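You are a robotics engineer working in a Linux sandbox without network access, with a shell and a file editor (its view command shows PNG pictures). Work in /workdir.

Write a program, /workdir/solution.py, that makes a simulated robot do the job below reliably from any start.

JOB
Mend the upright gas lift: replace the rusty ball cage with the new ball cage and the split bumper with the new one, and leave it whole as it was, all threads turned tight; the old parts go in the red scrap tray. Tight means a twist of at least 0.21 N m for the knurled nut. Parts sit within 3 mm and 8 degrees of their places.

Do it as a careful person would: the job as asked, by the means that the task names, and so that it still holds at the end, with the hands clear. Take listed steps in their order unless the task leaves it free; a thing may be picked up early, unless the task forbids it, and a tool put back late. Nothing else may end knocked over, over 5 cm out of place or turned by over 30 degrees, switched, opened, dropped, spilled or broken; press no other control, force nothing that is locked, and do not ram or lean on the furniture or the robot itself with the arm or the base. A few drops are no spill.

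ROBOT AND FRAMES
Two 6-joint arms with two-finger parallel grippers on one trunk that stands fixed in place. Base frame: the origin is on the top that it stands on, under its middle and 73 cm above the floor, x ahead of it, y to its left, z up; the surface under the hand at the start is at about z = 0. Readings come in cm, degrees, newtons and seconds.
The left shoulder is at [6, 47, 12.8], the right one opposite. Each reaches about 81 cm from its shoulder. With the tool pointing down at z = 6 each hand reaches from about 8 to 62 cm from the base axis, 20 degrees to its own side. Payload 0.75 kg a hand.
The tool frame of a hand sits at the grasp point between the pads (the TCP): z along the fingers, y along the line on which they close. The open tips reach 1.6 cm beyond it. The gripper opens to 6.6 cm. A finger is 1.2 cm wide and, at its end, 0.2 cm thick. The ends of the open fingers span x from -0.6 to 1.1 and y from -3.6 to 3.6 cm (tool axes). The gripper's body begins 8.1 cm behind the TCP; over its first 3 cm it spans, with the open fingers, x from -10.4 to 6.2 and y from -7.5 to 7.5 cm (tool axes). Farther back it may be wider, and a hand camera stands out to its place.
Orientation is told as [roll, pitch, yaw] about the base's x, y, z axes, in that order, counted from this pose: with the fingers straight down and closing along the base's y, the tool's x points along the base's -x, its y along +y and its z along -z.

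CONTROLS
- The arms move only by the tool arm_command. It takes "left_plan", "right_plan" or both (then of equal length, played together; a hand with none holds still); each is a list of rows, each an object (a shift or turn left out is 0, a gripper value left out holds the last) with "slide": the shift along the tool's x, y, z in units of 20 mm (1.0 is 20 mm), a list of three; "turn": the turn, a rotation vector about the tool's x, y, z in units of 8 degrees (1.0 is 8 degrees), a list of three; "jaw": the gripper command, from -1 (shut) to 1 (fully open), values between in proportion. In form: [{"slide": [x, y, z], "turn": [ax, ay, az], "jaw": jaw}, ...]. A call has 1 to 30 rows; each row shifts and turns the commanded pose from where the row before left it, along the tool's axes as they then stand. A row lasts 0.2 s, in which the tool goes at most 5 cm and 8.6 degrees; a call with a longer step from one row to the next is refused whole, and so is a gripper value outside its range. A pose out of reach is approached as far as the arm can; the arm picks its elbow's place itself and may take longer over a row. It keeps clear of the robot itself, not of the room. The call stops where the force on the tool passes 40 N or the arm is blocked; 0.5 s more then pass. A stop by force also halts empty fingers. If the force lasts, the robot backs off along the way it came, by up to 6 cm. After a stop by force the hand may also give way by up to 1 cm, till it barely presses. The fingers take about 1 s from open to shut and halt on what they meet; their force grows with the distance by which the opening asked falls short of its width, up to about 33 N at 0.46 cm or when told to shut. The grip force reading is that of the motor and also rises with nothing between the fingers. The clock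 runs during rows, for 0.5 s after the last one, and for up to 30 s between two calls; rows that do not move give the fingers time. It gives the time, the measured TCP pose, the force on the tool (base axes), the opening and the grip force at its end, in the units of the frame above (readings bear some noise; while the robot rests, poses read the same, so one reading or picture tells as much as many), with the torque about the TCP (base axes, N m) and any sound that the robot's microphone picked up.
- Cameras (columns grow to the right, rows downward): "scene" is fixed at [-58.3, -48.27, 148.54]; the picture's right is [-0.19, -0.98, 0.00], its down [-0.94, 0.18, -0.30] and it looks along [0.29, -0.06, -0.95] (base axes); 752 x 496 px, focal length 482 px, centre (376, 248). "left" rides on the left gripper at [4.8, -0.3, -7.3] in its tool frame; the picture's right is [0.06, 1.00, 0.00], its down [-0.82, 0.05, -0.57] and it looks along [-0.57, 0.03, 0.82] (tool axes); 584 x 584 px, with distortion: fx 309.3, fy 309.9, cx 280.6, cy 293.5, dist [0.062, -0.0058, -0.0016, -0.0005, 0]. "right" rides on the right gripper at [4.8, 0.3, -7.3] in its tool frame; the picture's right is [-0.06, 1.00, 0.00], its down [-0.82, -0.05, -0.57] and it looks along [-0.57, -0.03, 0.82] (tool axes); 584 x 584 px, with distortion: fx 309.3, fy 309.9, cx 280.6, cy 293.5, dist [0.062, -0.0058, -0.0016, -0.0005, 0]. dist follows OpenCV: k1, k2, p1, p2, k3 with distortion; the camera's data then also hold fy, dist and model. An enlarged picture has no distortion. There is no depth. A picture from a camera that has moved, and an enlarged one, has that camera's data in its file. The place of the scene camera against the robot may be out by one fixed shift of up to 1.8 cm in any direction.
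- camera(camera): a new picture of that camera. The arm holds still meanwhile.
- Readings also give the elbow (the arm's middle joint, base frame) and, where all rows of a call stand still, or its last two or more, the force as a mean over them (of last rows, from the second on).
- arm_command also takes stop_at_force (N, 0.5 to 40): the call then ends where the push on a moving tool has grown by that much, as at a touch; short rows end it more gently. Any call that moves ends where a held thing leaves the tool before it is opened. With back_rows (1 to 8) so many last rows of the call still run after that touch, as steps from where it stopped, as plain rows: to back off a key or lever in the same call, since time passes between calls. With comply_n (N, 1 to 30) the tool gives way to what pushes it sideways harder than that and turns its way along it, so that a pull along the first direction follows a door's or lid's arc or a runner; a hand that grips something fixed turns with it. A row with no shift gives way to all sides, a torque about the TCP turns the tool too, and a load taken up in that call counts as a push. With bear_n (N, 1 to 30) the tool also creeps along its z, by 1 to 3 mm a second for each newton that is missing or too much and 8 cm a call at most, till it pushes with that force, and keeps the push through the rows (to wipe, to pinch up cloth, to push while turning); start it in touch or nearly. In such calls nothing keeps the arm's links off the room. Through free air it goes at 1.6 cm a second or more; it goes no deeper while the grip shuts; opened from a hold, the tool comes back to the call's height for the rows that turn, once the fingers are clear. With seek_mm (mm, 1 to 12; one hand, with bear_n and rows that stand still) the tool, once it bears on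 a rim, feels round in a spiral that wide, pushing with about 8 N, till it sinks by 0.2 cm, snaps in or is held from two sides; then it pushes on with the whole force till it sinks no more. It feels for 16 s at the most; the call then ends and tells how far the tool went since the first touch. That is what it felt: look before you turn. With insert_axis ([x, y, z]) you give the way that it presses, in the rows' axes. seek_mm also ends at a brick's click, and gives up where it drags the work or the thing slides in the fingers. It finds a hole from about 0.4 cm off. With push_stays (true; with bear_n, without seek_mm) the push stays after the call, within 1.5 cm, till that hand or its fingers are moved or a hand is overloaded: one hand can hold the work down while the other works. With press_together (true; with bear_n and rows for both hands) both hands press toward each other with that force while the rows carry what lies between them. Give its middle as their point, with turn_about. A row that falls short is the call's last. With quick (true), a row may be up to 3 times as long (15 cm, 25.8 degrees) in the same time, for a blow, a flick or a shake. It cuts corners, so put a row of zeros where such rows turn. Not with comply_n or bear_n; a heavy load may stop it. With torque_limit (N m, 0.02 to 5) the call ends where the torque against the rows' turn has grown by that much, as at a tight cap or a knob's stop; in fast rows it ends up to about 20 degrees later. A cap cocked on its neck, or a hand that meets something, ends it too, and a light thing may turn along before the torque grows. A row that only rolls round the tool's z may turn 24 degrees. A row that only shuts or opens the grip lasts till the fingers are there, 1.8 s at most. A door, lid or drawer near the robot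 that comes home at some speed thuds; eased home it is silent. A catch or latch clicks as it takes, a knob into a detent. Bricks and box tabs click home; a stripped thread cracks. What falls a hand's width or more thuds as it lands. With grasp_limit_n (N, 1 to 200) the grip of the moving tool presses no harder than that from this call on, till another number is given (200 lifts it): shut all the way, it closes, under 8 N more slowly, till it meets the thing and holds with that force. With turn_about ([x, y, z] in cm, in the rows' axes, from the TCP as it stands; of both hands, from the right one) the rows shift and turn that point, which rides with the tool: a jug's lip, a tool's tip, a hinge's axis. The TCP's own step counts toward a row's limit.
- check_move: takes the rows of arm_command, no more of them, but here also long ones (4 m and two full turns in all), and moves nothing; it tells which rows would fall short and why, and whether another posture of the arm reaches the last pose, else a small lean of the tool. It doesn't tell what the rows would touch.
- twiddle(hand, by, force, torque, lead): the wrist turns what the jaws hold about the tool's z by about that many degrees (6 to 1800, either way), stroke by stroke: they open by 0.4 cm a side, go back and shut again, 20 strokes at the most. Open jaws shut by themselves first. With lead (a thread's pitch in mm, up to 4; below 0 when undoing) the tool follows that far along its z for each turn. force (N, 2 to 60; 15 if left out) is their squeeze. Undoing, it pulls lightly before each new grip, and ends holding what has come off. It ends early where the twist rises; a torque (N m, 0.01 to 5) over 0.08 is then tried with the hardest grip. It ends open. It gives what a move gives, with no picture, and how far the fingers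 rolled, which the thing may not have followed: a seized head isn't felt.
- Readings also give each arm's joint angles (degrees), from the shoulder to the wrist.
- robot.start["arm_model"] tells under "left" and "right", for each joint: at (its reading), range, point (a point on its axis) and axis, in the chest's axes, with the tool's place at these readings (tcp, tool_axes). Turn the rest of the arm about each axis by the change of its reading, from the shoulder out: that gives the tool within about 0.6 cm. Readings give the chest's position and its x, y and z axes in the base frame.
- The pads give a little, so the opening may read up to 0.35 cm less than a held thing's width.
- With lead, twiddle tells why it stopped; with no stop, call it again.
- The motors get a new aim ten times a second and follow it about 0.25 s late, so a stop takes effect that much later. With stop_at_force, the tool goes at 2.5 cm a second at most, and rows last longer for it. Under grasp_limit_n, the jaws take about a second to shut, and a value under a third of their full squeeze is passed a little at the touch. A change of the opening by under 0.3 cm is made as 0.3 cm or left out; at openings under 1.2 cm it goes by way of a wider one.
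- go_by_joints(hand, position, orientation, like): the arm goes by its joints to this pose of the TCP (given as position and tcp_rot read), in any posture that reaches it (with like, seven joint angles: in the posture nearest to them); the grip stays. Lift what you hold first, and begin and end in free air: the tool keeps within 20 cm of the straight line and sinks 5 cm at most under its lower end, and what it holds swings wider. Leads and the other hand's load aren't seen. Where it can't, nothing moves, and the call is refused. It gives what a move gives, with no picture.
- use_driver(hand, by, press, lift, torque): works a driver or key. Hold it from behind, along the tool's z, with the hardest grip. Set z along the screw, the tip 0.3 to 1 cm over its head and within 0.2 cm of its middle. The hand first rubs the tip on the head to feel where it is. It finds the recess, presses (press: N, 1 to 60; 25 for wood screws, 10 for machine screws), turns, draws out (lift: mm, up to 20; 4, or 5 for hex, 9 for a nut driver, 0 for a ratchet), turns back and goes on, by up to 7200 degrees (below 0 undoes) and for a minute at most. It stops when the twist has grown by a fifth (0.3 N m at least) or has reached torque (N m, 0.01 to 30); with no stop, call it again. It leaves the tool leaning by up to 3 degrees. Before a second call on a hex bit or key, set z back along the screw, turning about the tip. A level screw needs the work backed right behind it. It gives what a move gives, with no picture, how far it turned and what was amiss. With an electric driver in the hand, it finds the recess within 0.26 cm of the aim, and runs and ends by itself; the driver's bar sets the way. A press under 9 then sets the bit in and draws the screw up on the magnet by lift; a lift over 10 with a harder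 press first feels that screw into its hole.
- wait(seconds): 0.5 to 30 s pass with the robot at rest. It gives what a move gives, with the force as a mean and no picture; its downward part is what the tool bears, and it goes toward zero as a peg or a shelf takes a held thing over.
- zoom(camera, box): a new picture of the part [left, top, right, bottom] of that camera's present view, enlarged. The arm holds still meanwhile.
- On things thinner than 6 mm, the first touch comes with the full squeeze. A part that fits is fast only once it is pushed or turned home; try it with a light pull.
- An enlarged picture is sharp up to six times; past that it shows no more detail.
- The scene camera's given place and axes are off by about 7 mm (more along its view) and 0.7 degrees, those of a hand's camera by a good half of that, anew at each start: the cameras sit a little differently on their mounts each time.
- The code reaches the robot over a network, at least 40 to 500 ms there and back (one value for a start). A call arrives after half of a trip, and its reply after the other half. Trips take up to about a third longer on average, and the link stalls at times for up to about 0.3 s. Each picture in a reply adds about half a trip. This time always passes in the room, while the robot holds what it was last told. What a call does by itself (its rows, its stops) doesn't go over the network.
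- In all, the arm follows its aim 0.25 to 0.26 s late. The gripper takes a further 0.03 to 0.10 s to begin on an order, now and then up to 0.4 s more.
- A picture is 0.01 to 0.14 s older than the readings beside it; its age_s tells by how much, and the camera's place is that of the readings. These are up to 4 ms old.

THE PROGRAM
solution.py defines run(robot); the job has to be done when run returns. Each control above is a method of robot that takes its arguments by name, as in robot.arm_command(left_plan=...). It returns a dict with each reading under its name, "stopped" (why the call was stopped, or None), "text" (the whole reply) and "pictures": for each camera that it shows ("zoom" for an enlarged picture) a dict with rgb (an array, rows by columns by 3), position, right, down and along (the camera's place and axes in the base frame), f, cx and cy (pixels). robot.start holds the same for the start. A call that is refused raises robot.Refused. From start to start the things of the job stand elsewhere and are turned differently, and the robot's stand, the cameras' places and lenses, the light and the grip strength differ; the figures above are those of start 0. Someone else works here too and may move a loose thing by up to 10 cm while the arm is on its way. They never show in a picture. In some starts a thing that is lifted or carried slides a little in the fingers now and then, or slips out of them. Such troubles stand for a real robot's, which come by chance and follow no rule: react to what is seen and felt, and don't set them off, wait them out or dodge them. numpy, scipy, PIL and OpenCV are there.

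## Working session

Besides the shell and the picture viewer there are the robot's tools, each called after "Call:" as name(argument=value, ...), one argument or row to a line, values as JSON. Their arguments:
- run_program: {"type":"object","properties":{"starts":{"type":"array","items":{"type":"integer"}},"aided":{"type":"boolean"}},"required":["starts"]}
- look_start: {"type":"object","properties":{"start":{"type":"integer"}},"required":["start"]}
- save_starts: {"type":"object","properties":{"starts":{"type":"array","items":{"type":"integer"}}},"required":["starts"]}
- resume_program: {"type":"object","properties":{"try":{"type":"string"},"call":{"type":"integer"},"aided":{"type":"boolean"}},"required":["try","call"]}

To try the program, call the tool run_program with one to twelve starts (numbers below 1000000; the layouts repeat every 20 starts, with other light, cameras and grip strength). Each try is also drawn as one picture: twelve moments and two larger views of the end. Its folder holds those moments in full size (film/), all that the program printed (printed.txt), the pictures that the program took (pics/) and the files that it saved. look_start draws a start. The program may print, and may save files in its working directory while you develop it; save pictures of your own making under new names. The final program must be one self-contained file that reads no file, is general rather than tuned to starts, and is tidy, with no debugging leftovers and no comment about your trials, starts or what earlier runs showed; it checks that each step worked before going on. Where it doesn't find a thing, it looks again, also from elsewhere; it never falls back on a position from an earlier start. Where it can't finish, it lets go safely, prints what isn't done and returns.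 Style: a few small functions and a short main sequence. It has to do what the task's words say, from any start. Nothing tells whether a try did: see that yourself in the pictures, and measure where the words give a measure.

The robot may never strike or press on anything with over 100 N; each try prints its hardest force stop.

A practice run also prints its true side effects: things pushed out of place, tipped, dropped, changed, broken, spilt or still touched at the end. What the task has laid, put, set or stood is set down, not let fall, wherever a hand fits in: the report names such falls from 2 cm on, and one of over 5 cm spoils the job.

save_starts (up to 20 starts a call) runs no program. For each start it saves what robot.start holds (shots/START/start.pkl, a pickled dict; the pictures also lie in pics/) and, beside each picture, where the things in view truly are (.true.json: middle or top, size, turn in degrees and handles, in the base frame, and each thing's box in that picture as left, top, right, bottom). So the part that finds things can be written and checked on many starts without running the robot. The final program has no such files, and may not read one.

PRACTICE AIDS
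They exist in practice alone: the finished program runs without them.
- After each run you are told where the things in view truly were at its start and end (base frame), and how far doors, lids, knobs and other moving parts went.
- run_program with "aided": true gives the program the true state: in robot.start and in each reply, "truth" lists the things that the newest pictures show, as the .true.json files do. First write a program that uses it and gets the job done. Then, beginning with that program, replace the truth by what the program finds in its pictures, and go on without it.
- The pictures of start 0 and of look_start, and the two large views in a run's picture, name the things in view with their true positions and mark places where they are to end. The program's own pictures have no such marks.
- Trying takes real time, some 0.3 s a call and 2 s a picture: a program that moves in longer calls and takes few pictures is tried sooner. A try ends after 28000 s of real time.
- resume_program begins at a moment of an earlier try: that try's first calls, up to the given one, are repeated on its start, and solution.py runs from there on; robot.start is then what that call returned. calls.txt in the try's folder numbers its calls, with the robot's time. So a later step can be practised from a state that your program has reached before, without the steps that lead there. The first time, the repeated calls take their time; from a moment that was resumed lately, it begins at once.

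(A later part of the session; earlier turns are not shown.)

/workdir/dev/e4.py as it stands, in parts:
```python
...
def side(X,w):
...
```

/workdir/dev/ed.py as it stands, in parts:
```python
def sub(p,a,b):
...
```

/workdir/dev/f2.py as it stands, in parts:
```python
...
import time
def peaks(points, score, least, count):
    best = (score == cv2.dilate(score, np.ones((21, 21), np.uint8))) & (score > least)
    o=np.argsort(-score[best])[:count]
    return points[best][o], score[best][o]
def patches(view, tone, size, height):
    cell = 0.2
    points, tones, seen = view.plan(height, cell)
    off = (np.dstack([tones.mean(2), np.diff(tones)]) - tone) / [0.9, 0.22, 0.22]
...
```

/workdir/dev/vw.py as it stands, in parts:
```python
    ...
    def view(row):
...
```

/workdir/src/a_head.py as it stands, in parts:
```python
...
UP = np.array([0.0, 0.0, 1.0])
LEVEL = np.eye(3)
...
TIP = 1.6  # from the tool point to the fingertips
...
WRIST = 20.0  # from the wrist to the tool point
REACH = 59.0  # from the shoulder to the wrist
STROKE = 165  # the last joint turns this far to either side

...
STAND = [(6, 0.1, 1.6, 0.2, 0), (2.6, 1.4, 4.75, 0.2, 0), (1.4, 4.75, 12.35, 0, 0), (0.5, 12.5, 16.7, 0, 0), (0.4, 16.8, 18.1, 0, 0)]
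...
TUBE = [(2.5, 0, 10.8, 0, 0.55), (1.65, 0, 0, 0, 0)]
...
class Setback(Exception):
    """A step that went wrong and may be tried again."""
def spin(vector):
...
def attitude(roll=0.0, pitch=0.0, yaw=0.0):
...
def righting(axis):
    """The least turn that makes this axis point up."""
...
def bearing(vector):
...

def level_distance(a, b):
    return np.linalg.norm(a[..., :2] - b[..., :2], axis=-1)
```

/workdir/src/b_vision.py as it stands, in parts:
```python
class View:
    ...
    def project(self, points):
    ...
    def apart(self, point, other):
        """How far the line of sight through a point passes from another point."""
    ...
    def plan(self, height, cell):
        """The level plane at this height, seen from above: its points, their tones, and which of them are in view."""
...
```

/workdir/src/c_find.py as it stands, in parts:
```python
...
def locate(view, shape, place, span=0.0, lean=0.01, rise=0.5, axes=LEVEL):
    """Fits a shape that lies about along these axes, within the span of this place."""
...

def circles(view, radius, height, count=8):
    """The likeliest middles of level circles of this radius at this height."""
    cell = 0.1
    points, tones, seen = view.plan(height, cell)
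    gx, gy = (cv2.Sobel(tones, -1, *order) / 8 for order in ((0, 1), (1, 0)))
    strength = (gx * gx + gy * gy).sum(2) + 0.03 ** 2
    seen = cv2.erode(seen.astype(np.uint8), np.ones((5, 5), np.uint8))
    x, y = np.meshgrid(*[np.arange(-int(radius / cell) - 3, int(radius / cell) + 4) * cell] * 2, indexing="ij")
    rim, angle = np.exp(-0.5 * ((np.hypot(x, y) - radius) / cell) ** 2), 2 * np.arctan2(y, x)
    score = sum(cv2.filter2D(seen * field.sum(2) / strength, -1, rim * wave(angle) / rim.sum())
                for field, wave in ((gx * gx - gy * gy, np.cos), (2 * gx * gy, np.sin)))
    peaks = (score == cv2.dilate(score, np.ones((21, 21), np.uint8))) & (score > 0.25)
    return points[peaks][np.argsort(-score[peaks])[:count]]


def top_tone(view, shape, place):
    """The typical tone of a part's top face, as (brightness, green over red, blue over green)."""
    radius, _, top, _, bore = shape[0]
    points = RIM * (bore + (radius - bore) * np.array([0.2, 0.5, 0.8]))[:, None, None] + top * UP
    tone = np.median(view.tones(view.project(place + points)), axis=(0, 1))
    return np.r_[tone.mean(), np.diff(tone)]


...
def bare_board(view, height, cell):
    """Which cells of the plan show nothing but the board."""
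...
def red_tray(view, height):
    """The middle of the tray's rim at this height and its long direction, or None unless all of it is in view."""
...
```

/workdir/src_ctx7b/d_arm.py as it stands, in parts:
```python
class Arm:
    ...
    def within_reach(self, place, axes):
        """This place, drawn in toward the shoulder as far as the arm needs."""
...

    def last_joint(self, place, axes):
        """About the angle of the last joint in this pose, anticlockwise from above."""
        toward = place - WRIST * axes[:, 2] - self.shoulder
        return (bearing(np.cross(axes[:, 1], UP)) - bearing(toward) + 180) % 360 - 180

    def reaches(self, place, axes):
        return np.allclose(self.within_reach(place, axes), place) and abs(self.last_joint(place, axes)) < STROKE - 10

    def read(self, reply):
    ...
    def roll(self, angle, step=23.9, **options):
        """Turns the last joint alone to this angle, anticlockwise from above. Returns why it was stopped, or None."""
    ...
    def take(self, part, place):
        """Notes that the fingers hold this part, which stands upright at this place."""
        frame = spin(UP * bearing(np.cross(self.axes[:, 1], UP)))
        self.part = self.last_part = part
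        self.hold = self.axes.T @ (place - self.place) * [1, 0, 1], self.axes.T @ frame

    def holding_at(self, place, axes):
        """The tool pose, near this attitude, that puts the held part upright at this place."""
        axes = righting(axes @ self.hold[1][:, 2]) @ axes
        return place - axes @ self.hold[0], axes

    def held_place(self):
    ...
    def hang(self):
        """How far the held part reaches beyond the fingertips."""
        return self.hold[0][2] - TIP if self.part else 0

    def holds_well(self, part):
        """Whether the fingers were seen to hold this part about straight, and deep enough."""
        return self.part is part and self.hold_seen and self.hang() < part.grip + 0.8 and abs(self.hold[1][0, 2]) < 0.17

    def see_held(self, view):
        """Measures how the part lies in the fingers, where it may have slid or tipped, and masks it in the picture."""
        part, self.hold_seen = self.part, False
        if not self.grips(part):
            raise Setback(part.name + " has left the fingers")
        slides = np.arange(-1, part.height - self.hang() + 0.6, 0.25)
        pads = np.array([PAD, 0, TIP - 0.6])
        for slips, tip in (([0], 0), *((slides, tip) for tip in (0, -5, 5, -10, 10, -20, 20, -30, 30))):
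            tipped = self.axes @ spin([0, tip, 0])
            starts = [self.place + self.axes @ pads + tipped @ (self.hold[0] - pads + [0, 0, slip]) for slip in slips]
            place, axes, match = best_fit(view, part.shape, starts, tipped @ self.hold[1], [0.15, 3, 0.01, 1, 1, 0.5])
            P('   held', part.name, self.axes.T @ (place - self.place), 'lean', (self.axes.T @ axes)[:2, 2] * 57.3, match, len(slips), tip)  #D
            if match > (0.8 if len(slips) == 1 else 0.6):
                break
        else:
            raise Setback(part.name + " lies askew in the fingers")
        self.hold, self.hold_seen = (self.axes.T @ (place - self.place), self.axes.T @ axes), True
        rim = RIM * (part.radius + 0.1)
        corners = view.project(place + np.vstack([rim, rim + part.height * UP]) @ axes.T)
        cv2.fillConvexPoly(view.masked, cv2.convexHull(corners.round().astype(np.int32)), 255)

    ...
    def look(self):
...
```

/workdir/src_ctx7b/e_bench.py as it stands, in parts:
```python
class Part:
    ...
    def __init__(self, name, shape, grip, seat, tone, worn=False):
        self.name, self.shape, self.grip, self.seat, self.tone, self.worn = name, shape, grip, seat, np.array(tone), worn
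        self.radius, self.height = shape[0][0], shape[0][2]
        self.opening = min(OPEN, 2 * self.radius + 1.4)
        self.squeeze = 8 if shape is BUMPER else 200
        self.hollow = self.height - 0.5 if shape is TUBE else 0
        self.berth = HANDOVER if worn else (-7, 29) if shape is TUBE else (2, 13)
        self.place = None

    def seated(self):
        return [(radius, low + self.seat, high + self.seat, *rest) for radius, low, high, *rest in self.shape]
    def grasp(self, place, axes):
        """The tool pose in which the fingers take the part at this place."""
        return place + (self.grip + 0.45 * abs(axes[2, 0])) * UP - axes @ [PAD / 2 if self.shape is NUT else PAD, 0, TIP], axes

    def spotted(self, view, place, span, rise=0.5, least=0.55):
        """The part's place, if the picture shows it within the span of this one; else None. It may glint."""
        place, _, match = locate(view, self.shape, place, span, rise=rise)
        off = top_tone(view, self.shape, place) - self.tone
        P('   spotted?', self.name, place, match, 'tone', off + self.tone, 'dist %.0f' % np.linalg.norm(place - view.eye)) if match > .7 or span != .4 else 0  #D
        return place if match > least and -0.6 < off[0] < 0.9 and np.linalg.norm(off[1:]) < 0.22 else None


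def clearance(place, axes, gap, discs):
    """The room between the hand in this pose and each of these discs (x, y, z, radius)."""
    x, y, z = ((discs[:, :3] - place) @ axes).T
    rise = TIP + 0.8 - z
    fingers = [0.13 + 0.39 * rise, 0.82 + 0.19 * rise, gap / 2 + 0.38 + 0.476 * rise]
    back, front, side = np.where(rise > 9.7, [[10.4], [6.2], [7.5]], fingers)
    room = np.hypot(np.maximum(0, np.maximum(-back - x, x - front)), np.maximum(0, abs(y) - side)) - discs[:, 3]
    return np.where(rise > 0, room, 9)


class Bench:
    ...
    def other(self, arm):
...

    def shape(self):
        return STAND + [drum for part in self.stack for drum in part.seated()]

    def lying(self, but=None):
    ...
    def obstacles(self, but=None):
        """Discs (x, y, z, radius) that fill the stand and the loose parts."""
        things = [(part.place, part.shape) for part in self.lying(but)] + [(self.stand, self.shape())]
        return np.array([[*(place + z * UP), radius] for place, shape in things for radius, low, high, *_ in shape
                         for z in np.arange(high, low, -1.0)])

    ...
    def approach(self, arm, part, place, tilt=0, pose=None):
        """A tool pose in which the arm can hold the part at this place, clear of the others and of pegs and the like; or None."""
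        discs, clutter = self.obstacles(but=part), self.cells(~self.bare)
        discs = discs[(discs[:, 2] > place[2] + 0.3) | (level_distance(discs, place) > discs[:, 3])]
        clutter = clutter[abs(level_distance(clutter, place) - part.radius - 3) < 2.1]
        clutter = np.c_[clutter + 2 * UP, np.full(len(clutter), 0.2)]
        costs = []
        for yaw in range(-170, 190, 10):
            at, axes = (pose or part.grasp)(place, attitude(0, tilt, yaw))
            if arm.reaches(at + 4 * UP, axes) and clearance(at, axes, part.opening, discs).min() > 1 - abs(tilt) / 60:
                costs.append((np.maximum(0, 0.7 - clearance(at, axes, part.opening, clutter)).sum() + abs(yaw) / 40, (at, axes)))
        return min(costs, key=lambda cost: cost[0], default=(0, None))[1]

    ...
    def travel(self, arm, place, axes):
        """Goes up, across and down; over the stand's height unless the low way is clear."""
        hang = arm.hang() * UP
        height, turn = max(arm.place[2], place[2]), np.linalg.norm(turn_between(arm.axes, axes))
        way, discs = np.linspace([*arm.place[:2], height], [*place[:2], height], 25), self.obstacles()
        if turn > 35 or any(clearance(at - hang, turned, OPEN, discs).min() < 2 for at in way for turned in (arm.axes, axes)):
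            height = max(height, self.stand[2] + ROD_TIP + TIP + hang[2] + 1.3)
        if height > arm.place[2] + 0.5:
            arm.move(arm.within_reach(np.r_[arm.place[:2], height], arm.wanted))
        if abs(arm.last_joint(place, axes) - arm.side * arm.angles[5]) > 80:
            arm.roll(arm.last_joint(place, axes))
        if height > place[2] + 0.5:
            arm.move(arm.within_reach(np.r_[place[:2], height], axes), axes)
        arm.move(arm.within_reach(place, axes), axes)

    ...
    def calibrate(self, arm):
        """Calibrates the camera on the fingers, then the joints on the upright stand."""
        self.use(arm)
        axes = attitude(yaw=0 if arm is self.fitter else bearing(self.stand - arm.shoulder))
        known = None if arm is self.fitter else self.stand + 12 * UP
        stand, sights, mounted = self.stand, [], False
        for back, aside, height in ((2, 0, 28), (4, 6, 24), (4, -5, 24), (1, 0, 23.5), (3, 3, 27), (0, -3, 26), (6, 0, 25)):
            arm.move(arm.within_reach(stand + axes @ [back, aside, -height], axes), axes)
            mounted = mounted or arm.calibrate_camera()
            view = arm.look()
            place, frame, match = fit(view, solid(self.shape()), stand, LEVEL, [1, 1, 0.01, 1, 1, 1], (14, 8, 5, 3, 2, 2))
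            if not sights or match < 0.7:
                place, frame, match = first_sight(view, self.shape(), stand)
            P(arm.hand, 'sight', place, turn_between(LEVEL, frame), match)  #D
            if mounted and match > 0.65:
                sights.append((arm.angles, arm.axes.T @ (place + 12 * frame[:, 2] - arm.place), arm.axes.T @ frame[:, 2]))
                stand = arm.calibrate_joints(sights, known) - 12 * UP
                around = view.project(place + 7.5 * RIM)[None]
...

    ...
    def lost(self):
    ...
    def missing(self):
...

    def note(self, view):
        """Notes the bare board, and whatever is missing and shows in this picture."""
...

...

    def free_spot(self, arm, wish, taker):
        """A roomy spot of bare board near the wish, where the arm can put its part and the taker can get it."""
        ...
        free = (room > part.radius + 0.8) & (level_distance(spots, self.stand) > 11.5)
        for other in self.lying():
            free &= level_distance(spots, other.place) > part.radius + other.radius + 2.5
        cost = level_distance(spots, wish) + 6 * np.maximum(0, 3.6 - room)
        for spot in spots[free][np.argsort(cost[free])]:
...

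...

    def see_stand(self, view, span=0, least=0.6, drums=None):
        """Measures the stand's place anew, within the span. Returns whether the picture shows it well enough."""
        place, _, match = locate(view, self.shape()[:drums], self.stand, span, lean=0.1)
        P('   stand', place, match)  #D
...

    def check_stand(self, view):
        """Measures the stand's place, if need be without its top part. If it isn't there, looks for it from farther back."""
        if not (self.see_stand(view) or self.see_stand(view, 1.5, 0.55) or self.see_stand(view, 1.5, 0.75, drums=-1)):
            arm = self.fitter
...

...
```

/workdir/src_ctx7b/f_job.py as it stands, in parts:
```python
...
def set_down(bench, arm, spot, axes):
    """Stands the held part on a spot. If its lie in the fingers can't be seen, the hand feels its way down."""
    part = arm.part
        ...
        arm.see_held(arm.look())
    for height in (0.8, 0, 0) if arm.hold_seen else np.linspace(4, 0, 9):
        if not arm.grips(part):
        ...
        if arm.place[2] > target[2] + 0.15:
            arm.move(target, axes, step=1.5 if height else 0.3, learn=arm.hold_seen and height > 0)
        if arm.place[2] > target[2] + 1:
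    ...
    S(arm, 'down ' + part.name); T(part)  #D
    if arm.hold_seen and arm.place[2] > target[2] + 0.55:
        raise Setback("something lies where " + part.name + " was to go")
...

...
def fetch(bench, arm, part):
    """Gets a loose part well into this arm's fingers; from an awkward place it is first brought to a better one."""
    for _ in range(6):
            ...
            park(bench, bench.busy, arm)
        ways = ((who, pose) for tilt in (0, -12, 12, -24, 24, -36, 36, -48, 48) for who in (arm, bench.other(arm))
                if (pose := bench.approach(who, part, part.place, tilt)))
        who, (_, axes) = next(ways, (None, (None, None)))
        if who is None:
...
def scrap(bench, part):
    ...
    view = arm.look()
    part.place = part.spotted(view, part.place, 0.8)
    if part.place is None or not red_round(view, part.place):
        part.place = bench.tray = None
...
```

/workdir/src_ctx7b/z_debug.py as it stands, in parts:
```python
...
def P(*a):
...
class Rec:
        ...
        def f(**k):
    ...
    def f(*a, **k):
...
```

```bash
cd /workdir && cat dev/ed.py && cat > /tmp/e.py <<'E'
exec(open('/workdir/dev/ed.py').read())
# ---- head
sub('a_head.py','''REACH = 59.0  # from the shoulder to the wrist
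''','''LINK = 30.3  # the length of the upper arm, and of the forearm
REACH = 59.0  # from the shoulder to the wrist
''')
sub('a_head.py','''def level_distance(a, b):''','''def yaw_of(axes):
    return bearing(np.cross(axes[:, 1], UP))


def level_distance(a, b):''')
# ---- find
sub('c_find.py','''def circles(view, radius, height, count=8):''','''def peaks(points, score, least, count):
    """The highest local peaks of a score, as (score, point)."""
    tops = (score == cv2.dilate(score, np.ones((21, 21), np.uint8))) & (score > least)
    return sorted(zip(score[tops], points[tops]), key=lambda peak: -peak[0])[:count]


def circles(view, radius, height):''')
sub('c_find.py','''    peaks = (score == cv2.dilate(score, np.ones((21, 21), np.uint8))) & (score > 0.25)
    return points[peaks][np.argsort(-score[peaks])[:count]]
''','''    return peaks(points, score, 0.25, 8)


def patches(view, tone, radius, height):
    """The likeliest middles of patches of this tone and size at this height."""
    cell = 0.2
    points, tones, seen = view.plan(height, cell)
    off = (np.dstack([tones.mean(2), np.diff(tones)]) - tone) / [0.9, 0.22, 0.22]
    alike = np.dstack([seen * np.exp(-(off ** 2).sum(2)), seen + 1e-3])
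    near, far = (cv2.GaussianBlur(alike, (0, 0), share * radius / cell) for share in (0.6, 1.5))
    return peaks(points, seen * (near[..., 0] / near[..., 1] - far[..., 0] / far[..., 1]), 0.1, 3)
''')
sub('c_find.py','def top_tone(view, shape, place):','def top_tone(view, shape, place, axes):')
sub('c_find.py','view.project(place + points)), axis','view.project(place + points @ axes.T)), axis')
# ---- arm
sub('d_arm.py','''    def last_joint(self, place, axes):
        """About the angle of the last joint in this pose, anticlockwise from above."""
        toward = place - WRIST * axes[:, 2] - self.shoulder
        return (bearing(np.cross(axes[:, 1], UP)) - bearing(toward) + 180) % 360 - 180

    def reaches(self, place, axes):
        return np.allclose(self.within_reach(place, axes), place) and abs(self.last_joint(place, axes)) < STROKE - 10
''','''    def wrist_angles(self, place, axes):
        """How far the wrist bends in this pose, and the last joint's angle, anticlockwise from above."""
        wrist = self.within_reach(place, axes) - WRIST * axes[:, 2] - self.shoulder
        droop = np.degrees(np.arccos(np.linalg.norm(wrist) / 2 / LINK))
        forearm = axes.T @ spin(np.cross(UP, wrist) / np.hypot(*wrist[:2]) * droop) @ wrist
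        return bearing([forearm[2], np.hypot(*forearm[:2])]), bearing(-forearm)

    def reaches(self, place, axes):
        """Whether the arm can take this pose and rise from it, with the wrist in its range and clear of the trunk."""
        bends, rolls = np.transpose([self.wrist_angles(at, axes) for at in (place, np.r_[place[:2], 28])])
        return (np.allclose(self.within_reach(place, axes), place) and level_distance(place, WRIST * axes[:, 2]) > 13
                and 30 < bends.min() and bends.max() < 122 and abs(rolls).max() < STROKE - 10)
''')
sub('d_arm.py','''        """Notes that the fingers hold this part, which stands upright at this place."""
        frame = spin(UP * bearing(np.cross(self.axes[:, 1], UP)))
        self.part = self.last_part = part
''','''        """Notes that the fingers hold this part at this place, square between them."""
        frame, part.axes = spin(UP * yaw_of(self.axes)) @ spin([0, part.tilt(), 0]), LEVEL
        self.part = self.last_part = part
''')
sub('d_arm.py','''        """The tool pose, near this attitude, that puts the held part upright at this place."""
        axes = righting(axes @ self.hold[1][:, 2]) @ axes
        return place - axes @ self.hold[0], axes
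''','''        """The tool pose with this attitude's yaw that stands the held part here, as upright as the hand's bulk allows."""
        tilt, heading = self.held_tilt(), spin(UP * yaw_of(axes))
        leaning, short = attitude(pitch=-tilt), spin([0, max(0, tilt - self.part.leeway), 0])
        axes = heading @ short @ righting(leaning @ self.hold[1][:, 2]) @ leaning
        rise = self.part.radius * short[0, 2] + self.part.height * max(0, -short[2, 2])
        return place + rise * UP - axes @ self.hold[0], axes

    def held_tilt(self):
        """How far the held part's top is turned away from the camera's side."""
        return bearing(self.hold[1][::2, 2] * [-1, 1]) + 90
''')
sub('d_arm.py','return self.hold[0][2] - TIP if self.part else 0','return np.linalg.norm(self.hold[0]) - TIP if self.part else 0')
sub('d_arm.py','abs(self.hold[1][0, 2]) < 0.17','abs(self.held_tilt()) < 10')
sub('d_arm.py',"""'lean', (self.axes.T @ axes)[:2, 2] * 57.3, match""","""'lean', (self.axes.T @ axes)[:, 2] * 57.3, match""")
# ---- bench
sub('e_bench.py','''        self.radius, self.height = shape[0][0], shape[0][2]
''','''        self.radius, self.middle, self.height = shape[0][0], np.mean(shape[0][1:3]), shape[0][2]
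''')
sub('e_bench.py','''        self.place = None

    def seated(self):''','''        self.leeway = 75 if shape is TUBE else 48  # how far the hand may lean as it sets the part down
        self.place, self.axes = None, LEVEL

    def tilt(self):
        return bearing([self.axes[2, 2], np.hypot(*self.axes[:2, 2])])

    def either_way_up(self, place, axes):
        """This pose, and its reverse if the part's two ends differ."""
        return [(place, axes), (place + 2 * self.middle * axes[:, 2], axes @ spin([0, 180, 0]))][:len(self.shape)]

    def seated(self):''')
sub('e_bench.py','''        return place + (self.grip + 0.45 * abs(axes[2, 0])) * UP - axes @''','''        tips, axis = self.grip * UP, self.axes[:, 2]
        if self.tilt() > 12:
            tips = (self.middle + 0.3 * self.hollow) * axis - (0.15 + 0.2 * self.radius * np.hypot(*axis[:2])) * UP
        return place + tips + 0.45 * abs(axes[2, 0]) * UP - axes @''')
s=open('src/e_bench.py').read()
a=s.index('    def spotted(self'); b=s.index('def clearance(')
s=s[:a]+'''    def spot(self, view, place, axes, span, rise=0.5, least=0.55):
        """Notes the part's pose if the picture shows it, glinting or not, within the span of this one; else it is lost."""
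        level = abs(axes[2, 2]) > 0.9999
        fits = [locate(view, self.shape, at, span, 0.01 if level else 3, rise, frame) for at, frame in self.either_way_up(place, axes)]
        place, axes, match = fits[-1] if fits[-1][2] > fits[0][2] + 0.05 else fits[0]
        off = level * (top_tone(view, self.shape, place, axes) - self.tone)
        P('   spotted?', self.name, place, axes[:, 2], np.array([f[2] for f in fits]), 'tone', off + self.tone, 'dist %.0f' % np.linalg.norm(place - view.eye)) if match > .7 or span != .4 else 0  #D
        shown = match > least and -0.6 < off[0] < 0.9 and np.linalg.norm(off[1:]) < 0.22
        self.place, self.axes = (place, axes) if shown else (None, LEVEL)

    def fallen_at(self, view, middle):
        """The pose, leaning or on its side, in which the part best fits the picture round this point."""
        step, tilts = (6, (81, 90, 99)) if self.shape is TUBE else (20, (-55, -25, 0, 25, 55, 90))
        frames = [spin(UP * heading) @ spin([0, tilt, 0]) for heading in range(-80, 100, step) for tilt in tilts]
        fits = (locate(view, self.shape[:1], middle - self.middle * axes[:, 2], 1.2 * self.radius, 3, 1, axes) for axes in frames)
        return max(fits, key=lambda found: found[2])[:2]


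'''+s[b:]
open('src/e_bench.py','w').write(s)
sub('e_bench.py','''    def shape(self):
        return STAND + [drum for part in self.stack for drum in part.seated()]''','''    def shape(self, parts=None):
        return STAND + [drum for part in self.stack[:parts] for drum in part.seated()]''')
sub('e_bench.py','least=0.6, drums=None):','least=0.6, parts=None):')
sub('e_bench.py','self.shape()[:drums]','self.shape(parts)')
sub('e_bench.py','drums=-1','parts=-1')
sub('e_bench.py','''        things = [(part.place, part.shape) for part in self.lying(but)] + [(self.stand, self.shape())]
        return np.array([[*(place + z * UP), radius] for place, shape in things for radius, low, high, *_ in shape
                         for z in np.arange(high, low, -1.0)])''','''        things = [(part.place, part.axes[:, 2], part.shape) for part in self.lying(but)] + [(self.stand, UP, self.shape())]
        return np.array([[*(place + z * axis + radius * np.hypot(*axis[:2]) * UP), radius] for place, axis, shape in things
                         for radius, low, high, *_ in shape for z in np.arange(high, low, -1.0)])''')
sub('e_bench.py','''        costs = []
        for yaw in range(-170, 190, 10):
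            at, axes = (pose or part.grasp)(place, attitude(0, tilt, yaw))
''','''        on_side, costs = 12 < part.tilt() < 168, []
        for turn in range(-16, 17, 8) if on_side else range(-170, 190, 10):
            at, axes = (pose or part.grasp)(place, attitude(0, tilt, turn + on_side * bearing(part.axes[:, 2])))
''')
sub('e_bench.py','''                costs.append((np.maximum(0, 0.7 - clearance(at, axes, part.opening, clutter)).sum() + abs(yaw) / 40, (at, axes)))
''','''                cramped = 0 if on_side else np.maximum(0, 0.7 - clearance(at, axes, part.opening, clutter)).sum()
                costs.append((cramped + abs(turn) / 40, (at, axes)))
''')
s=open('src/e_bench.py').read()
a=s.index('    def note(self'); b=s.index('    def free_spot(')
s=s[:a]+'''    def unclaimed(self, view, point):
        return all(view.apart(point, part.place + part.height * part.axes[:, 2]) > 1.5 for part in self.lying())

    def note(self, view):
        """Notes the bare board, and whatever is missing and shows in this picture."""
        self.bare = self.bare | bare_board(view, self.stand[2], self.CELL)
        self.tray = self.tray or red_tray(view, self.stand[2] + 3)
        for part in self.lost():
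            for _, middle in circles(view, part.radius, self.stand[2] + part.height):
                if self.unclaimed(view, middle):
                    part.spot(view, middle - part.height * UP, LEVEL, span=0.4, rise=1.5, least=0.72)
                    if part.place is not None and -1.7 < part.place[2] - self.stand[2] < 2.5:
                        break
                    part.place = None

    def find_fallen(self, part, views):
        """Notes the pose of a part that has fallen over, if several of these pictures agree on one."""
        found = [(*patch, view) for view in views for patch in patches(view, part.tone, part.radius, self.stand[2] + part.radius - 0.5)
                 if self.unclaimed(view, patch[1])]
        best = 0.6
        for _, middle, seen_in in sorted(found, key=lambda patch: -patch[0])[:8]:
            for place, axes in part.either_way_up(*part.fallen_at(seen_in, middle)):
                support = sum(max(0, locate(view, part.shape, place, 1, 3, 1, axes)[2] - 0.6) for view in views)
                P('   fallen?', part.name, place, axes[:, 2], support)  #D
                if support > best and self.unclaimed(seen_in, place + part.height * axes[:, 2]):
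                    best, part.place, part.axes = support, place, axes

    def search(self):
        """Looks round till nothing is missing."""
        seen = []
        for arm in (self.busy, self.other(self.busy)):
            views = self.views(arm)
            while self.missing() and (view := next(views, None)):
                self.note(view)
                seen.append(view)
        for part in self.lost():
            self.find_fallen(part, seen)
        if self.missing():
            raise Setback(" and ".join(self.missing()) + " cannot be found")

'''+s[b:]
open('src/e_bench.py','w').write(s)
sub('e_bench.py','''        for other in self.lying():
            free &= level_distance(spots, other.place) > part.radius + other.radius + 2.5
''','''        for disc in self.obstacles():
            free &= level_distance(spots, disc) > part.radius + disc[3] + 2.5
''')
sub('e_bench.py','''        if abs(arm.last_joint(place, axes) - arm.side * arm.angles[5]) > 80:
            arm.roll(arm.last_joint(place, axes))
''','''        _, roll = arm.wrist_angles(place, axes)
        if abs(roll - arm.side * arm.angles[5]) > 80:
            arm.roll(roll)
''')
# ---- job
sub('f_job.py','''        view = arm.look()
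        part.place = part.spotted(view, part.place, span)
        if part.place is None:
            bench.note(view)
            raise Setback(part.name + " is not where it was")
''','''        view, tilt = arm.look(), part.tilt()
        part.spot(view, part.place, part.axes, span)
        if part.place is None or abs(part.tilt() - tilt) > 20:
            bench.note(view)
            raise Setback(part.name + " does not lie as it did")
''')
sub('f_job.py','''    part.place = part.spotted(view, part.place, 0.8)
''','''    part.spot(view, part.place, part.axes, 0.8)
''')
sub('f_job.py','''    """Gets a loose part well into this arm's fingers; from an awkward place it is first brought to a better one."""''',
'''    """Gets a loose part well into this arm's fingers. If it has fallen over or lies awkwardly, it is first stood elsewhere."""''')
sub('f_job.py','''        ways = ((who, pose) for tilt in (0, -12, 12, -24, 24, -36, 36, -48, 48) for who in (arm, bench.other(arm))
                if (pose := bench.approach(who, part, part.place, tilt)))
''','''        tilts = sorted(range(-48, 37, 12), key=lambda tilt: abs(tilt - round(part.tilt() / 5)))
        ways = ((who, pose) for tilt in tilts for who in (arm, bench.other(arm)) if (pose := bench.approach(who, part, part.place, tilt)))
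''')
sub('f_job.py','''    """Stands the held part on a spot. If its lie in the fingers can't be seen, the hand feels its way down."""''',
'''    """Stands the held part on a spot. Unless it lies well in the fingers, the hand feels its way down."""''')
sub('f_job.py','''    for height in (0.8, 0, 0) if arm.hold_seen else''','''    sure = arm.holds_well(part)
    for height in (0.8, 0, 0) if sure else''')
sub('f_job.py','learn=arm.hold_seen and height > 0','learn=sure and height > 0')
sub('f_job.py','    if arm.hold_seen and arm.place[2]','    if sure and arm.place[2]')
E
python3 /tmp/e.py; ./build.sh; python3 dev/lint.py; grep -n "last_joint\|spotted(" src/*.py
```

```text
def sub(p,a,b):
    p='/workdir/src/'+p; s=open(p).read(); assert s.count(a)==1,(p,s.count(a),a); open(p,'w').write(s.replace(a,b))
def redef(p,name,new):
    """replace def `name` (top level or method) by new text"""
    import re
    p='/workdir/src/'+p; L=open(p).read().split('\n')
    i=[k for k,l in enumerate(L) if re.match(r'\s*def %s\('%name,l)]; assert len(i)==1,(name,i); i=i[0]
    ind=len(L[i])-len(L[i].lstrip()); j=i+1
    while j<len(L) and (not L[j].strip() or len(L[j])-len(L[j].lstrip())>ind): j+=1
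    while not L[j-1].strip(): j-=1
    if not new.strip():
        while j<len(L)-1 and not L[j].strip(): j+=1
        L[i:j]=[]
    else: L[i:j]=new.strip('\n').split('\n')
    open(p,'w').write('\n'.join(L))
1401 solution.py
long outline 29
long fit 25
long run 24
unused local carry_drop axes
unused local carry_drop bench
unused const B
unused const NFIT
undefined set()
defs 147 max width 295
```

```bash
cd /workdir && wc -l src/*.py && cat src/a_head.py src/b_vision.py src/c_find.py
```

```text
   73 src/a_head.py
  167 src/b_vision.py
  116 src/c_find.py
  247 src/d_arm.py
  278 src/e_bench.py
  426 src/f_job.py
   94 src/z_debug.py
 1401 total
"""Mends the upright gas lift: swaps its split bumper and rusty ball cage for the new ones.

All places are measured by fitting the edges of simple models to the hand cameras' pictures.
Lengths are in cm, angles in degrees. A part's place is the middle of its underside.
"""
from contextlib import suppress

import cv2
import numpy as np
from scipy.optimize import least_squares
from scipy.spatial.transform import Rotation

UP = np.array([0.0, 0.0, 1.0])
LEVEL = np.eye(3)
TOOL_DOWN = np.diag([-1.0, 1.0, -1.0])
RIM = np.array([[np.cos(angle), np.sin(angle), 0] for angle in np.radians(np.arange(0, 360, 5))])
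WORKSPACE = (0, 62), (-55, 75)
JOINTS = [0, 1, 3, 4, 5, 6]
TIP = 1.6  # from the tool point to the fingertips
PAD = 0.3  # from the tool point to the middle of the pads
OPEN = 6.6
WRIST = 20.0  # from the wrist to the tool point
LINK = 30.3  # the length of the upper arm, and of the forearm
REACH = 59.0  # from the shoulder to the wrist
STROKE = 165  # the last joint turns this far to either side

# Shapes are stacks of drums: (radius, bottom, top, rounding, bore).
STAND = [(6, 0.1, 1.6, 0.2, 0), (2.6, 1.4, 4.75, 0.2, 0), (1.4, 4.75, 12.35, 0, 0), (0.5, 12.5, 16.7, 0, 0), (0.4, 16.8, 18.1, 0, 0)]
WASHER = [(1.3, 0, 0.6, 0, 0.55)]
CAGE = [(1.3, 0.12, 0.68, 0, 0.55)]
BUMPER = [(1.25, 0, 1.8, 0, 0.55)]
TUBE = [(2.5, 0, 10.8, 0, 0.55), (1.65, 0, 0, 0, 0)]
NUT = [(1.48, 0.4, 1.3, 0, 0.43), (0.9, 0, 0.4, 0, 0)]
ROD_TIP = 18.2
SHOULDER = 16.8  # of the rod, where the nut seats
THREAD_START = 17.45  # the nut's height on the thread's first turn
HANDOVER = -9, -14  # where the arms pass parts to each other: ahead of the stand, and toward the fitting arm
TIGHT = 0.33  # N m, beyond what the wrist's own friction reads


class Setback(Exception):
    """A step that went wrong and may be tried again."""


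def spin(vector):
    return Rotation.from_rotvec(vector, degrees=True).as_matrix()


def turn_between(start, end):
    return Rotation.from_matrix(end @ start.T).as_rotvec(degrees=True)


def attitude(roll=0.0, pitch=0.0, yaw=0.0):
    return Rotation.from_euler("xyz", [roll, pitch, yaw], degrees=True).as_matrix() @ TOOL_DOWN


def righting(axis):
    """The least turn that makes this axis point up."""
    return Rotation.align_vectors([UP], [axis])[0].as_matrix()


def bearing(vector):
    return np.degrees(np.arctan2(vector[1], vector[0]))


def yaw_of(axes):
    return bearing(np.cross(axes[:, 1], UP))


def level_distance(a, b):
    return np.linalg.norm(a[..., :2] - b[..., :2], axis=-1)


class View:
    """A picture together with the pose of the camera that took it."""

    def __init__(self, picture, eye, axes, board):
        self.rgb, self.eye, self.axes, self.board = picture["rgb"], eye, axes, board
        self.focal = np.array([picture["f"], picture.get("fy", picture["f"])])
        self.centre = np.array([picture["cx"], picture["cy"]]) - 0.5
        self.dist = np.array(picture.get("dist", np.zeros(5)), float)
        self.smooth = cv2.GaussianBlur(self.rgb.astype(np.float32) / 255, (0, 0), 0.7)
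        self.masked = np.zeros(self.rgb.shape[:2], np.uint8)

    def project(self, points):
        local = (points - self.eye) @ self.axes
        depth = np.maximum(local[..., 2], 0.35 * np.linalg.norm(local, axis=-1))
        x, y = local[..., 0] / depth, local[..., 1] / depth
        k1, k2, p1, p2, k3 = self.dist
        rr = x * x + y * y
        gain = 1 + rr * (k1 + rr * (k2 + rr * k3))
        bent = [x * gain + 2 * p1 * x * y + p2 * (rr + 2 * x * x), y * gain + 2 * p2 * x * y + p1 * (rr + 2 * y * y)]
        return np.stack(bent, -1) * self.focal + self.centre

    def apart(self, point, other):
        """How far the line of sight through a point passes from another point."""
        return np.linalg.norm(np.cross(point - self.eye, other - self.eye)) / np.linalg.norm(point - self.eye)

    def sample(self, pixels, image=None, border=0):
        pixels = pixels.astype(np.float32)
        image = self.smooth if image is None else image
        return cv2.remap(image, pixels[..., 0], pixels[..., 1], cv2.INTER_LINEAR, borderValue=border)

    def sees(self, pixels):
        return self.sample(pixels, self.masked, 255) == 0

    def tones(self, pixels):
        """Logarithms of the colours at these pixels, against the board's colour."""
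        return np.log(self.sample(pixels) + 0.02) - self.board

    def plan(self, height, cell):
        """The level plane at this height, seen from above: its points, their tones, and which of them are in view."""
        x, y = np.meshgrid(*(np.arange(*span, cell) for span in WORKSPACE), indexing="ij")
        points = np.dstack([x, y, np.full_like(x, height)])
        pixels = self.project(points)
        return points, self.tones(pixels), self.sees(pixels)

    def normals(self, points, tangents):
        pixels = self.project(points)
        along = self.project(points + 0.01 * tangents) - pixels
        along /= np.linalg.norm(along, axis=-1, keepdims=True) + 1e-9
        return pixels, along[..., ::-1] * [1, -1]

    def edges(self, pixels, normals, reach):
        """The strongest edge near each pixel along its normal: its place, its strength, and whether it is in view."""
        steps = np.arange(-reach - 1, reach + 1.01, 0.5)
        line = pixels[:, None] + normals[:, None] * steps[:, None]
        colours = self.sample(line)
        slope = np.linalg.norm(colours[:, 2:] - colours[:, :-2], axis=2)
        before, here, after = slope[:, :-2], slope[:, 1:-1], slope[:, 2:]
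        peaks = here * ((here >= before) & (here >= after))
        best = np.arange(len(pixels)), np.argmax(peaks * np.exp(-0.5 * (steps[2:-2] / reach) ** 2), 1)
        bend = np.minimum(before[best] - 2 * here[best] + after[best], -1e-9)
        shift = steps[2:-2][best[1]] + np.clip(0.25 * (before[best] - after[best]) / bend, -0.25, 0.25)
        return pixels + normals * shift[:, None], peaks[best], self.sees(line).all(1)


def hidden(points, eye, radius, low, high):
    """Which points an upright cylinder on the z axis hides from the eye."""
    ray = eye - points
    ends = (np.array([[low + 0.02], [high]]) - points[:, 2]) / ray[:, 2]
    first, last = np.maximum(ends.min(0), 1e-3), np.minimum(ends.max(0), 1)
    nearest = np.clip(-(points[:, :2] * ray[:, :2]).sum(1) / (ray[:, :2] ** 2).sum(1), first, last)
    return (last > first) & (np.linalg.norm(points[:, :2] + nearest[:, None] * ray[:, :2], axis=1) < radius)


def outline(shape, eye):
    """Points and tangents of the visible edges of a stack of drums (radius, bottom, top, rounding, bore)."""
    out, around = RIM, np.cross(UP, RIM)
    points, tangents = [], []
    for index, (radius, low, high, rounding, bore) in enumerate(shape):
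        facing = out @ eye > radius
        found = []
        for height, side in ((high, 1), (low, -1)):
            keep = ~facing | (rounding == 0) if side * (eye[2] - height) > 0 else facing
            core = out * (radius - rounding) + UP * (height - side * rounding)
            ray = eye - core
            slant = np.clip(side * (np.arctan2(ray[:, 2], (ray * out).sum(1)) - np.pi / 2), 0, np.pi / 2)[:, None]
            found.append(((core + rounding * (out * np.cos(slant) + side * UP * np.sin(slant)))[keep], around[keep]))
        if bore and eye[2] > high:
            found.append(((out * bore + UP * high)[::2], around[::2]))
        if np.hypot(*eye[:2]) > radius:
            heights = np.arange(low + rounding + 0.1, high - rounding - 0.05, 0.25)
            for side in (1, -1):
                angle = np.arctan2(eye[1], eye[0]) + side * np.arccos(radius / np.hypot(*eye[:2]))
                flank = radius * np.array([np.cos(angle), np.sin(angle), 0]) + heights[:, None] * UP
                found.append((flank, np.tile(UP, (len(flank), 1))))
        for edge, tangent in found:
            shown = np.ones(len(edge), bool)
            for other, drum in enumerate(shape):
                if other != index:
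                    shown &= ~hidden(edge, eye, drum[0] + 0.04, drum[1], drum[2])
            points.append(edge[shown])
            tangents.append(tangent[shown])
    return np.vstack(points), np.vstack(tangents)


def finger_edges(gap, lengths):
    """Outer edge, tip and inner edge of each finger in the tool frame, as (start, direction, stations)."""
    for side in (1, -1):
        mirror = np.array([1, side, 1])
        yield np.array([0.815, gap / 2 + 0.38, TIP]) * mirror, np.array([0.19, 0.476, -1]) * mirror, lengths
        yield np.array([0.815, gap / 2, TIP]) * mirror, np.array([-0.94, 0, 0]), np.linspace(0.15, 0.85, len(lengths))
        yield np.array([-0.125, gap / 2, TIP]) * mirror, np.array([-0.39, 0.115, -1]) * mirror, lengths


def finger_outline(gap):
    edges = list(finger_edges(gap, np.linspace(0.15, 1.5, 22)))
    return (np.vstack([start + at[:, None] * way for start, way, at in edges]),
            np.vstack([np.tile(way, (len(at), 1)) for _, way, at in edges]))


def fit(view, model, place, axes, spread, reaches=(8, 5, 3, 2, 2)):
    """Moves a model's edges onto the picture's. spread: doubt of its turn (degrees) and shift (cm), in its own axes.
    Returns its place, its axes, and the share of its edges in view that match."""
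    state, spread = np.zeros(6), np.array(spread, float)

    def posed(change):
        return place + axes @ change[3:], axes @ spin(change[:3])

    def pixels_at(change):
        origin, frame = posed(change)
        return view.project(origin + points @ frame.T)

    for reach in reaches:
        origin, frame = posed(state)
        points, tangents = model(frame.T @ (view.eye - origin))
        pixels, normals = view.normals(origin + points @ frame.T, tangents @ frame.T)
        targets, strength, seen = view.edges(pixels, normals, reach)
        slopes = np.array([((pixels_at(state + step) - pixels) * normals).sum(1) for step in np.eye(6) * 1e-3]).T * 1e3
        for _ in range(4):
            miss = ((pixels_at(state) - targets) * normals).sum(1)
            weight = seen * np.clip(strength / 0.04 - 0.2, 0, 1) / (1 + (miss / (0.3 * reach)) ** 2) ** 2
            normal = slopes.T @ (weight[:, None] * slopes) + np.diag(spread ** -2)
            state -= np.linalg.solve(normal, slopes.T @ (weight * miss) + state / spread ** 2)
    good = seen & (abs(miss) < 1) & (strength > 0.012)
    return *posed(state), good.sum() / max(seen.sum(), 0.5 * len(seen))


def best_shift(view, model, place, axes, shifts, turns=None):
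    """Of many shifts (and small turns) of a model, the index of the one whose edges cross most contrast."""
    points, tangents = model(axes.T @ (view.eye - place))
    keep = slice(None, None, max(1, len(points) // 150))
    arms, tangents = points[keep] @ axes.T, tangents[keep] @ axes.T
    _, normals = view.normals(place + arms, tangents)
    moved = place + arms + shifts[:, None]
    if turns is not None:
        moved = moved + np.cross(np.radians(turns)[:, None], arms)
    pixels = view.project(moved)
    contrast = np.linalg.norm(view.sample(pixels + 2 * normals) - view.sample(pixels - 2 * normals), axis=2)
    inside = view.sees(pixels + 2 * normals) & view.sees(pixels - 2 * normals)
    return np.argmax((np.sqrt(np.minimum(contrast, 0.3)) * inside).sum(1))


def grid(*spans):
    """All combinations of values within each (half width, step)."""
    axes = [np.arange(-round(half / step), round(half / step) + 1) * step for half, step in spans]
    return np.stack(np.meshgrid(*axes, indexing="ij"), -1).reshape(-1, len(spans))


def solid(shape):
    return lambda eye: outline(shape, eye)


def best_fit(view, shape, starts, axes, spread):
    return max((fit(view, solid(shape), start, axes, spread, (5, 3, 2, 2)) for start in starts), key=lambda found: found[2])


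def locate(view, shape, place, span=0.0, lean=0.01, rise=0.5, axes=LEVEL):
    """Fits a shape that lies about along these axes, within the span of this place."""
    starts = [place]
    if span:
        shifts = grid((span, span / 15), (span, span / 15), (0, 1))
        starts.append(place + shifts[best_shift(view, solid(shape), place, axes, shifts)])
    return best_fit(view, shape, starts, axes, [lean, lean, 0.01, 1, 1, rise])


def first_sight(view, shape, place):
    """Fits the stand in a picture whose camera pose is several degrees off."""
    place = locate(view, shape[:1], place, span=4, rise=2)[0]
    turns = grid((8, 0.5), (8, 0.5), (0, 1))
    axes = spin(turns[best_shift(view, solid(shape), place, LEVEL, 0 * turns, turns)])
    return fit(view, solid(shape), place, axes, [3, 3, 0.01, 1, 1, 1])


def green_foot(view):
    """The rough place of the stand's green foot, or None."""
    points, tones, seen = view.plan(2.8, 0.25)
    greenness = tones[..., 1] - tones[..., 0]
    green = seen & (greenness - np.median(greenness[seen]) > 0.33)
    disc = cv2.getStructuringElement(cv2.MORPH_ELLIPSE, (49, 49)).astype(np.float32)
    share = cv2.filter2D(green.astype(np.float32), -1, disc / disc.sum())
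    return points.reshape(-1, 3)[share.argmax()] - 1.6 * UP if share.max() > 0.25 else None


def peaks(points, score, least, count):
    """The highest local peaks of a score, as (score, point)."""
    tops = (score == cv2.dilate(score, np.ones((21, 21), np.uint8))) & (score > least)
    return sorted(zip(score[tops], points[tops]), key=lambda peak: -peak[0])[:count]


def circles(view, radius, height):
    """The likeliest middles of level circles of this radius at this height."""
    cell = 0.1
    points, tones, seen = view.plan(height, cell)
    gx, gy = (cv2.Sobel(tones, -1, *order) / 8 for order in ((0, 1), (1, 0)))
    strength = (gx * gx + gy * gy).sum(2) + 0.03 ** 2
    seen = cv2.erode(seen.astype(np.uint8), np.ones((5, 5), np.uint8))
    x, y = np.meshgrid(*[np.arange(-int(radius / cell) - 3, int(radius / cell) + 4) * cell] * 2, indexing="ij")
    rim, angle = np.exp(-0.5 * ((np.hypot(x, y) - radius) / cell) ** 2), 2 * np.arctan2(y, x)
    score = sum(cv2.filter2D(seen * field.sum(2) / strength, -1, rim * wave(angle) / rim.sum())
                for field, wave in ((gx * gx - gy * gy, np.cos), (2 * gx * gy, np.sin)))
    return peaks(points, score, 0.25, 8)


def patches(view, tone, radius, height):
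    """The likeliest middles of patches of this tone and size at this height."""
    cell = 0.2
    points, tones, seen = view.plan(height, cell)
    off = (np.dstack([tones.mean(2), np.diff(tones)]) - tone) / [0.9, 0.22, 0.22]
    alike = np.dstack([seen * np.exp(-(off ** 2).sum(2)), seen + 1e-3])
    near, far = (cv2.GaussianBlur(alike, (0, 0), share * radius / cell) for share in (0.6, 1.5))
    return peaks(points, seen * (near[..., 0] / near[..., 1] - far[..., 0] / far[..., 1]), 0.1, 3)


def top_tone(view, shape, place, axes):
    """The typical tone of a part's top face, as (brightness, green over red, blue over green)."""
    radius, _, top, _, bore = shape[0]
    points = RIM * (bore + (radius - bore) * np.array([0.2, 0.5, 0.8]))[:, None, None] + top * UP
    tone = np.median(view.tones(view.project(place + points @ axes.T)), axis=(0, 1))
    return np.r_[tone.mean(), np.diff(tone)]


def stack_height(view, radius, stand):
    """How high the topmost ring of this radius stands on the rod, by the far half of its rim."""
    def far_rim(eye):
        shown = (RIM @ eye < 0.3 * np.hypot(*eye[:2])) & ~hidden(RIM * radius, eye, 0.6, -1, 3)
        return RIM[shown] * radius, np.cross(UP, RIM)[shown]

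    places = stand + 15 * UP + grid((0.04, 0.04), (0.04, 0.04), (3, 0.05))
    middle = places.mean(0)
    return (places[best_shift(view, far_rim, middle, LEVEL, places - middle)] - stand)[2]


def bare_board(view, height, cell):
    """Which cells of the plan show nothing but the board."""
    _, tones, seen = view.plan(height, cell)
    hue = np.linalg.norm(np.diff(cv2.GaussianBlur(tones, (0, 0), 1), axis=2), axis=2)
    grain = abs(cv2.GaussianBlur(tones.mean(2), (0, 0), 1) - cv2.GaussianBlur(tones.mean(2), (0, 0), 4))
    return seen & (hue < 0.13) & (grain < 0.07) & (tones.mean(2) > -0.6)


def is_red(tones):
    return (tones[..., 0] - tones[..., 1] > 0.45) & (tones[..., 1] - tones[..., 2] < 0.1)


def red_round(view, place):
    """Whether the picture shows red all round this place."""
    pixels = view.project(place + 2.1 * RIM)[None]
    seen = view.sees(pixels)
    return seen.mean() > 0.4 and is_red(view.tones(pixels))[seen].mean() > 0.75


def red_tray(view, height):
    """The middle of the tray's rim at this height and its long direction, or None unless all of it is in view."""
    cell = 0.2
    points, tones, seen = view.plan(height, cell)
    red = (seen & is_red(tones)).astype(np.uint8)
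    for contour in cv2.findContours(red, cv2.RETR_EXTERNAL, cv2.CHAIN_APPROX_SIMPLE)[0]:
        corners = cv2.boxPoints(cv2.minAreaRect(contour))[:, ::-1] * cell + points[0, 0, :2]
        short, long = sorted(np.diff(corners[:3], axis=0), key=np.linalg.norm)
        if 8 < np.linalg.norm(short) < 12.5 and 12.5 < np.linalg.norm(long) < 17:
            return np.r_[corners.mean(0), height], np.r_[long / np.linalg.norm(long), 0]
    return None
```

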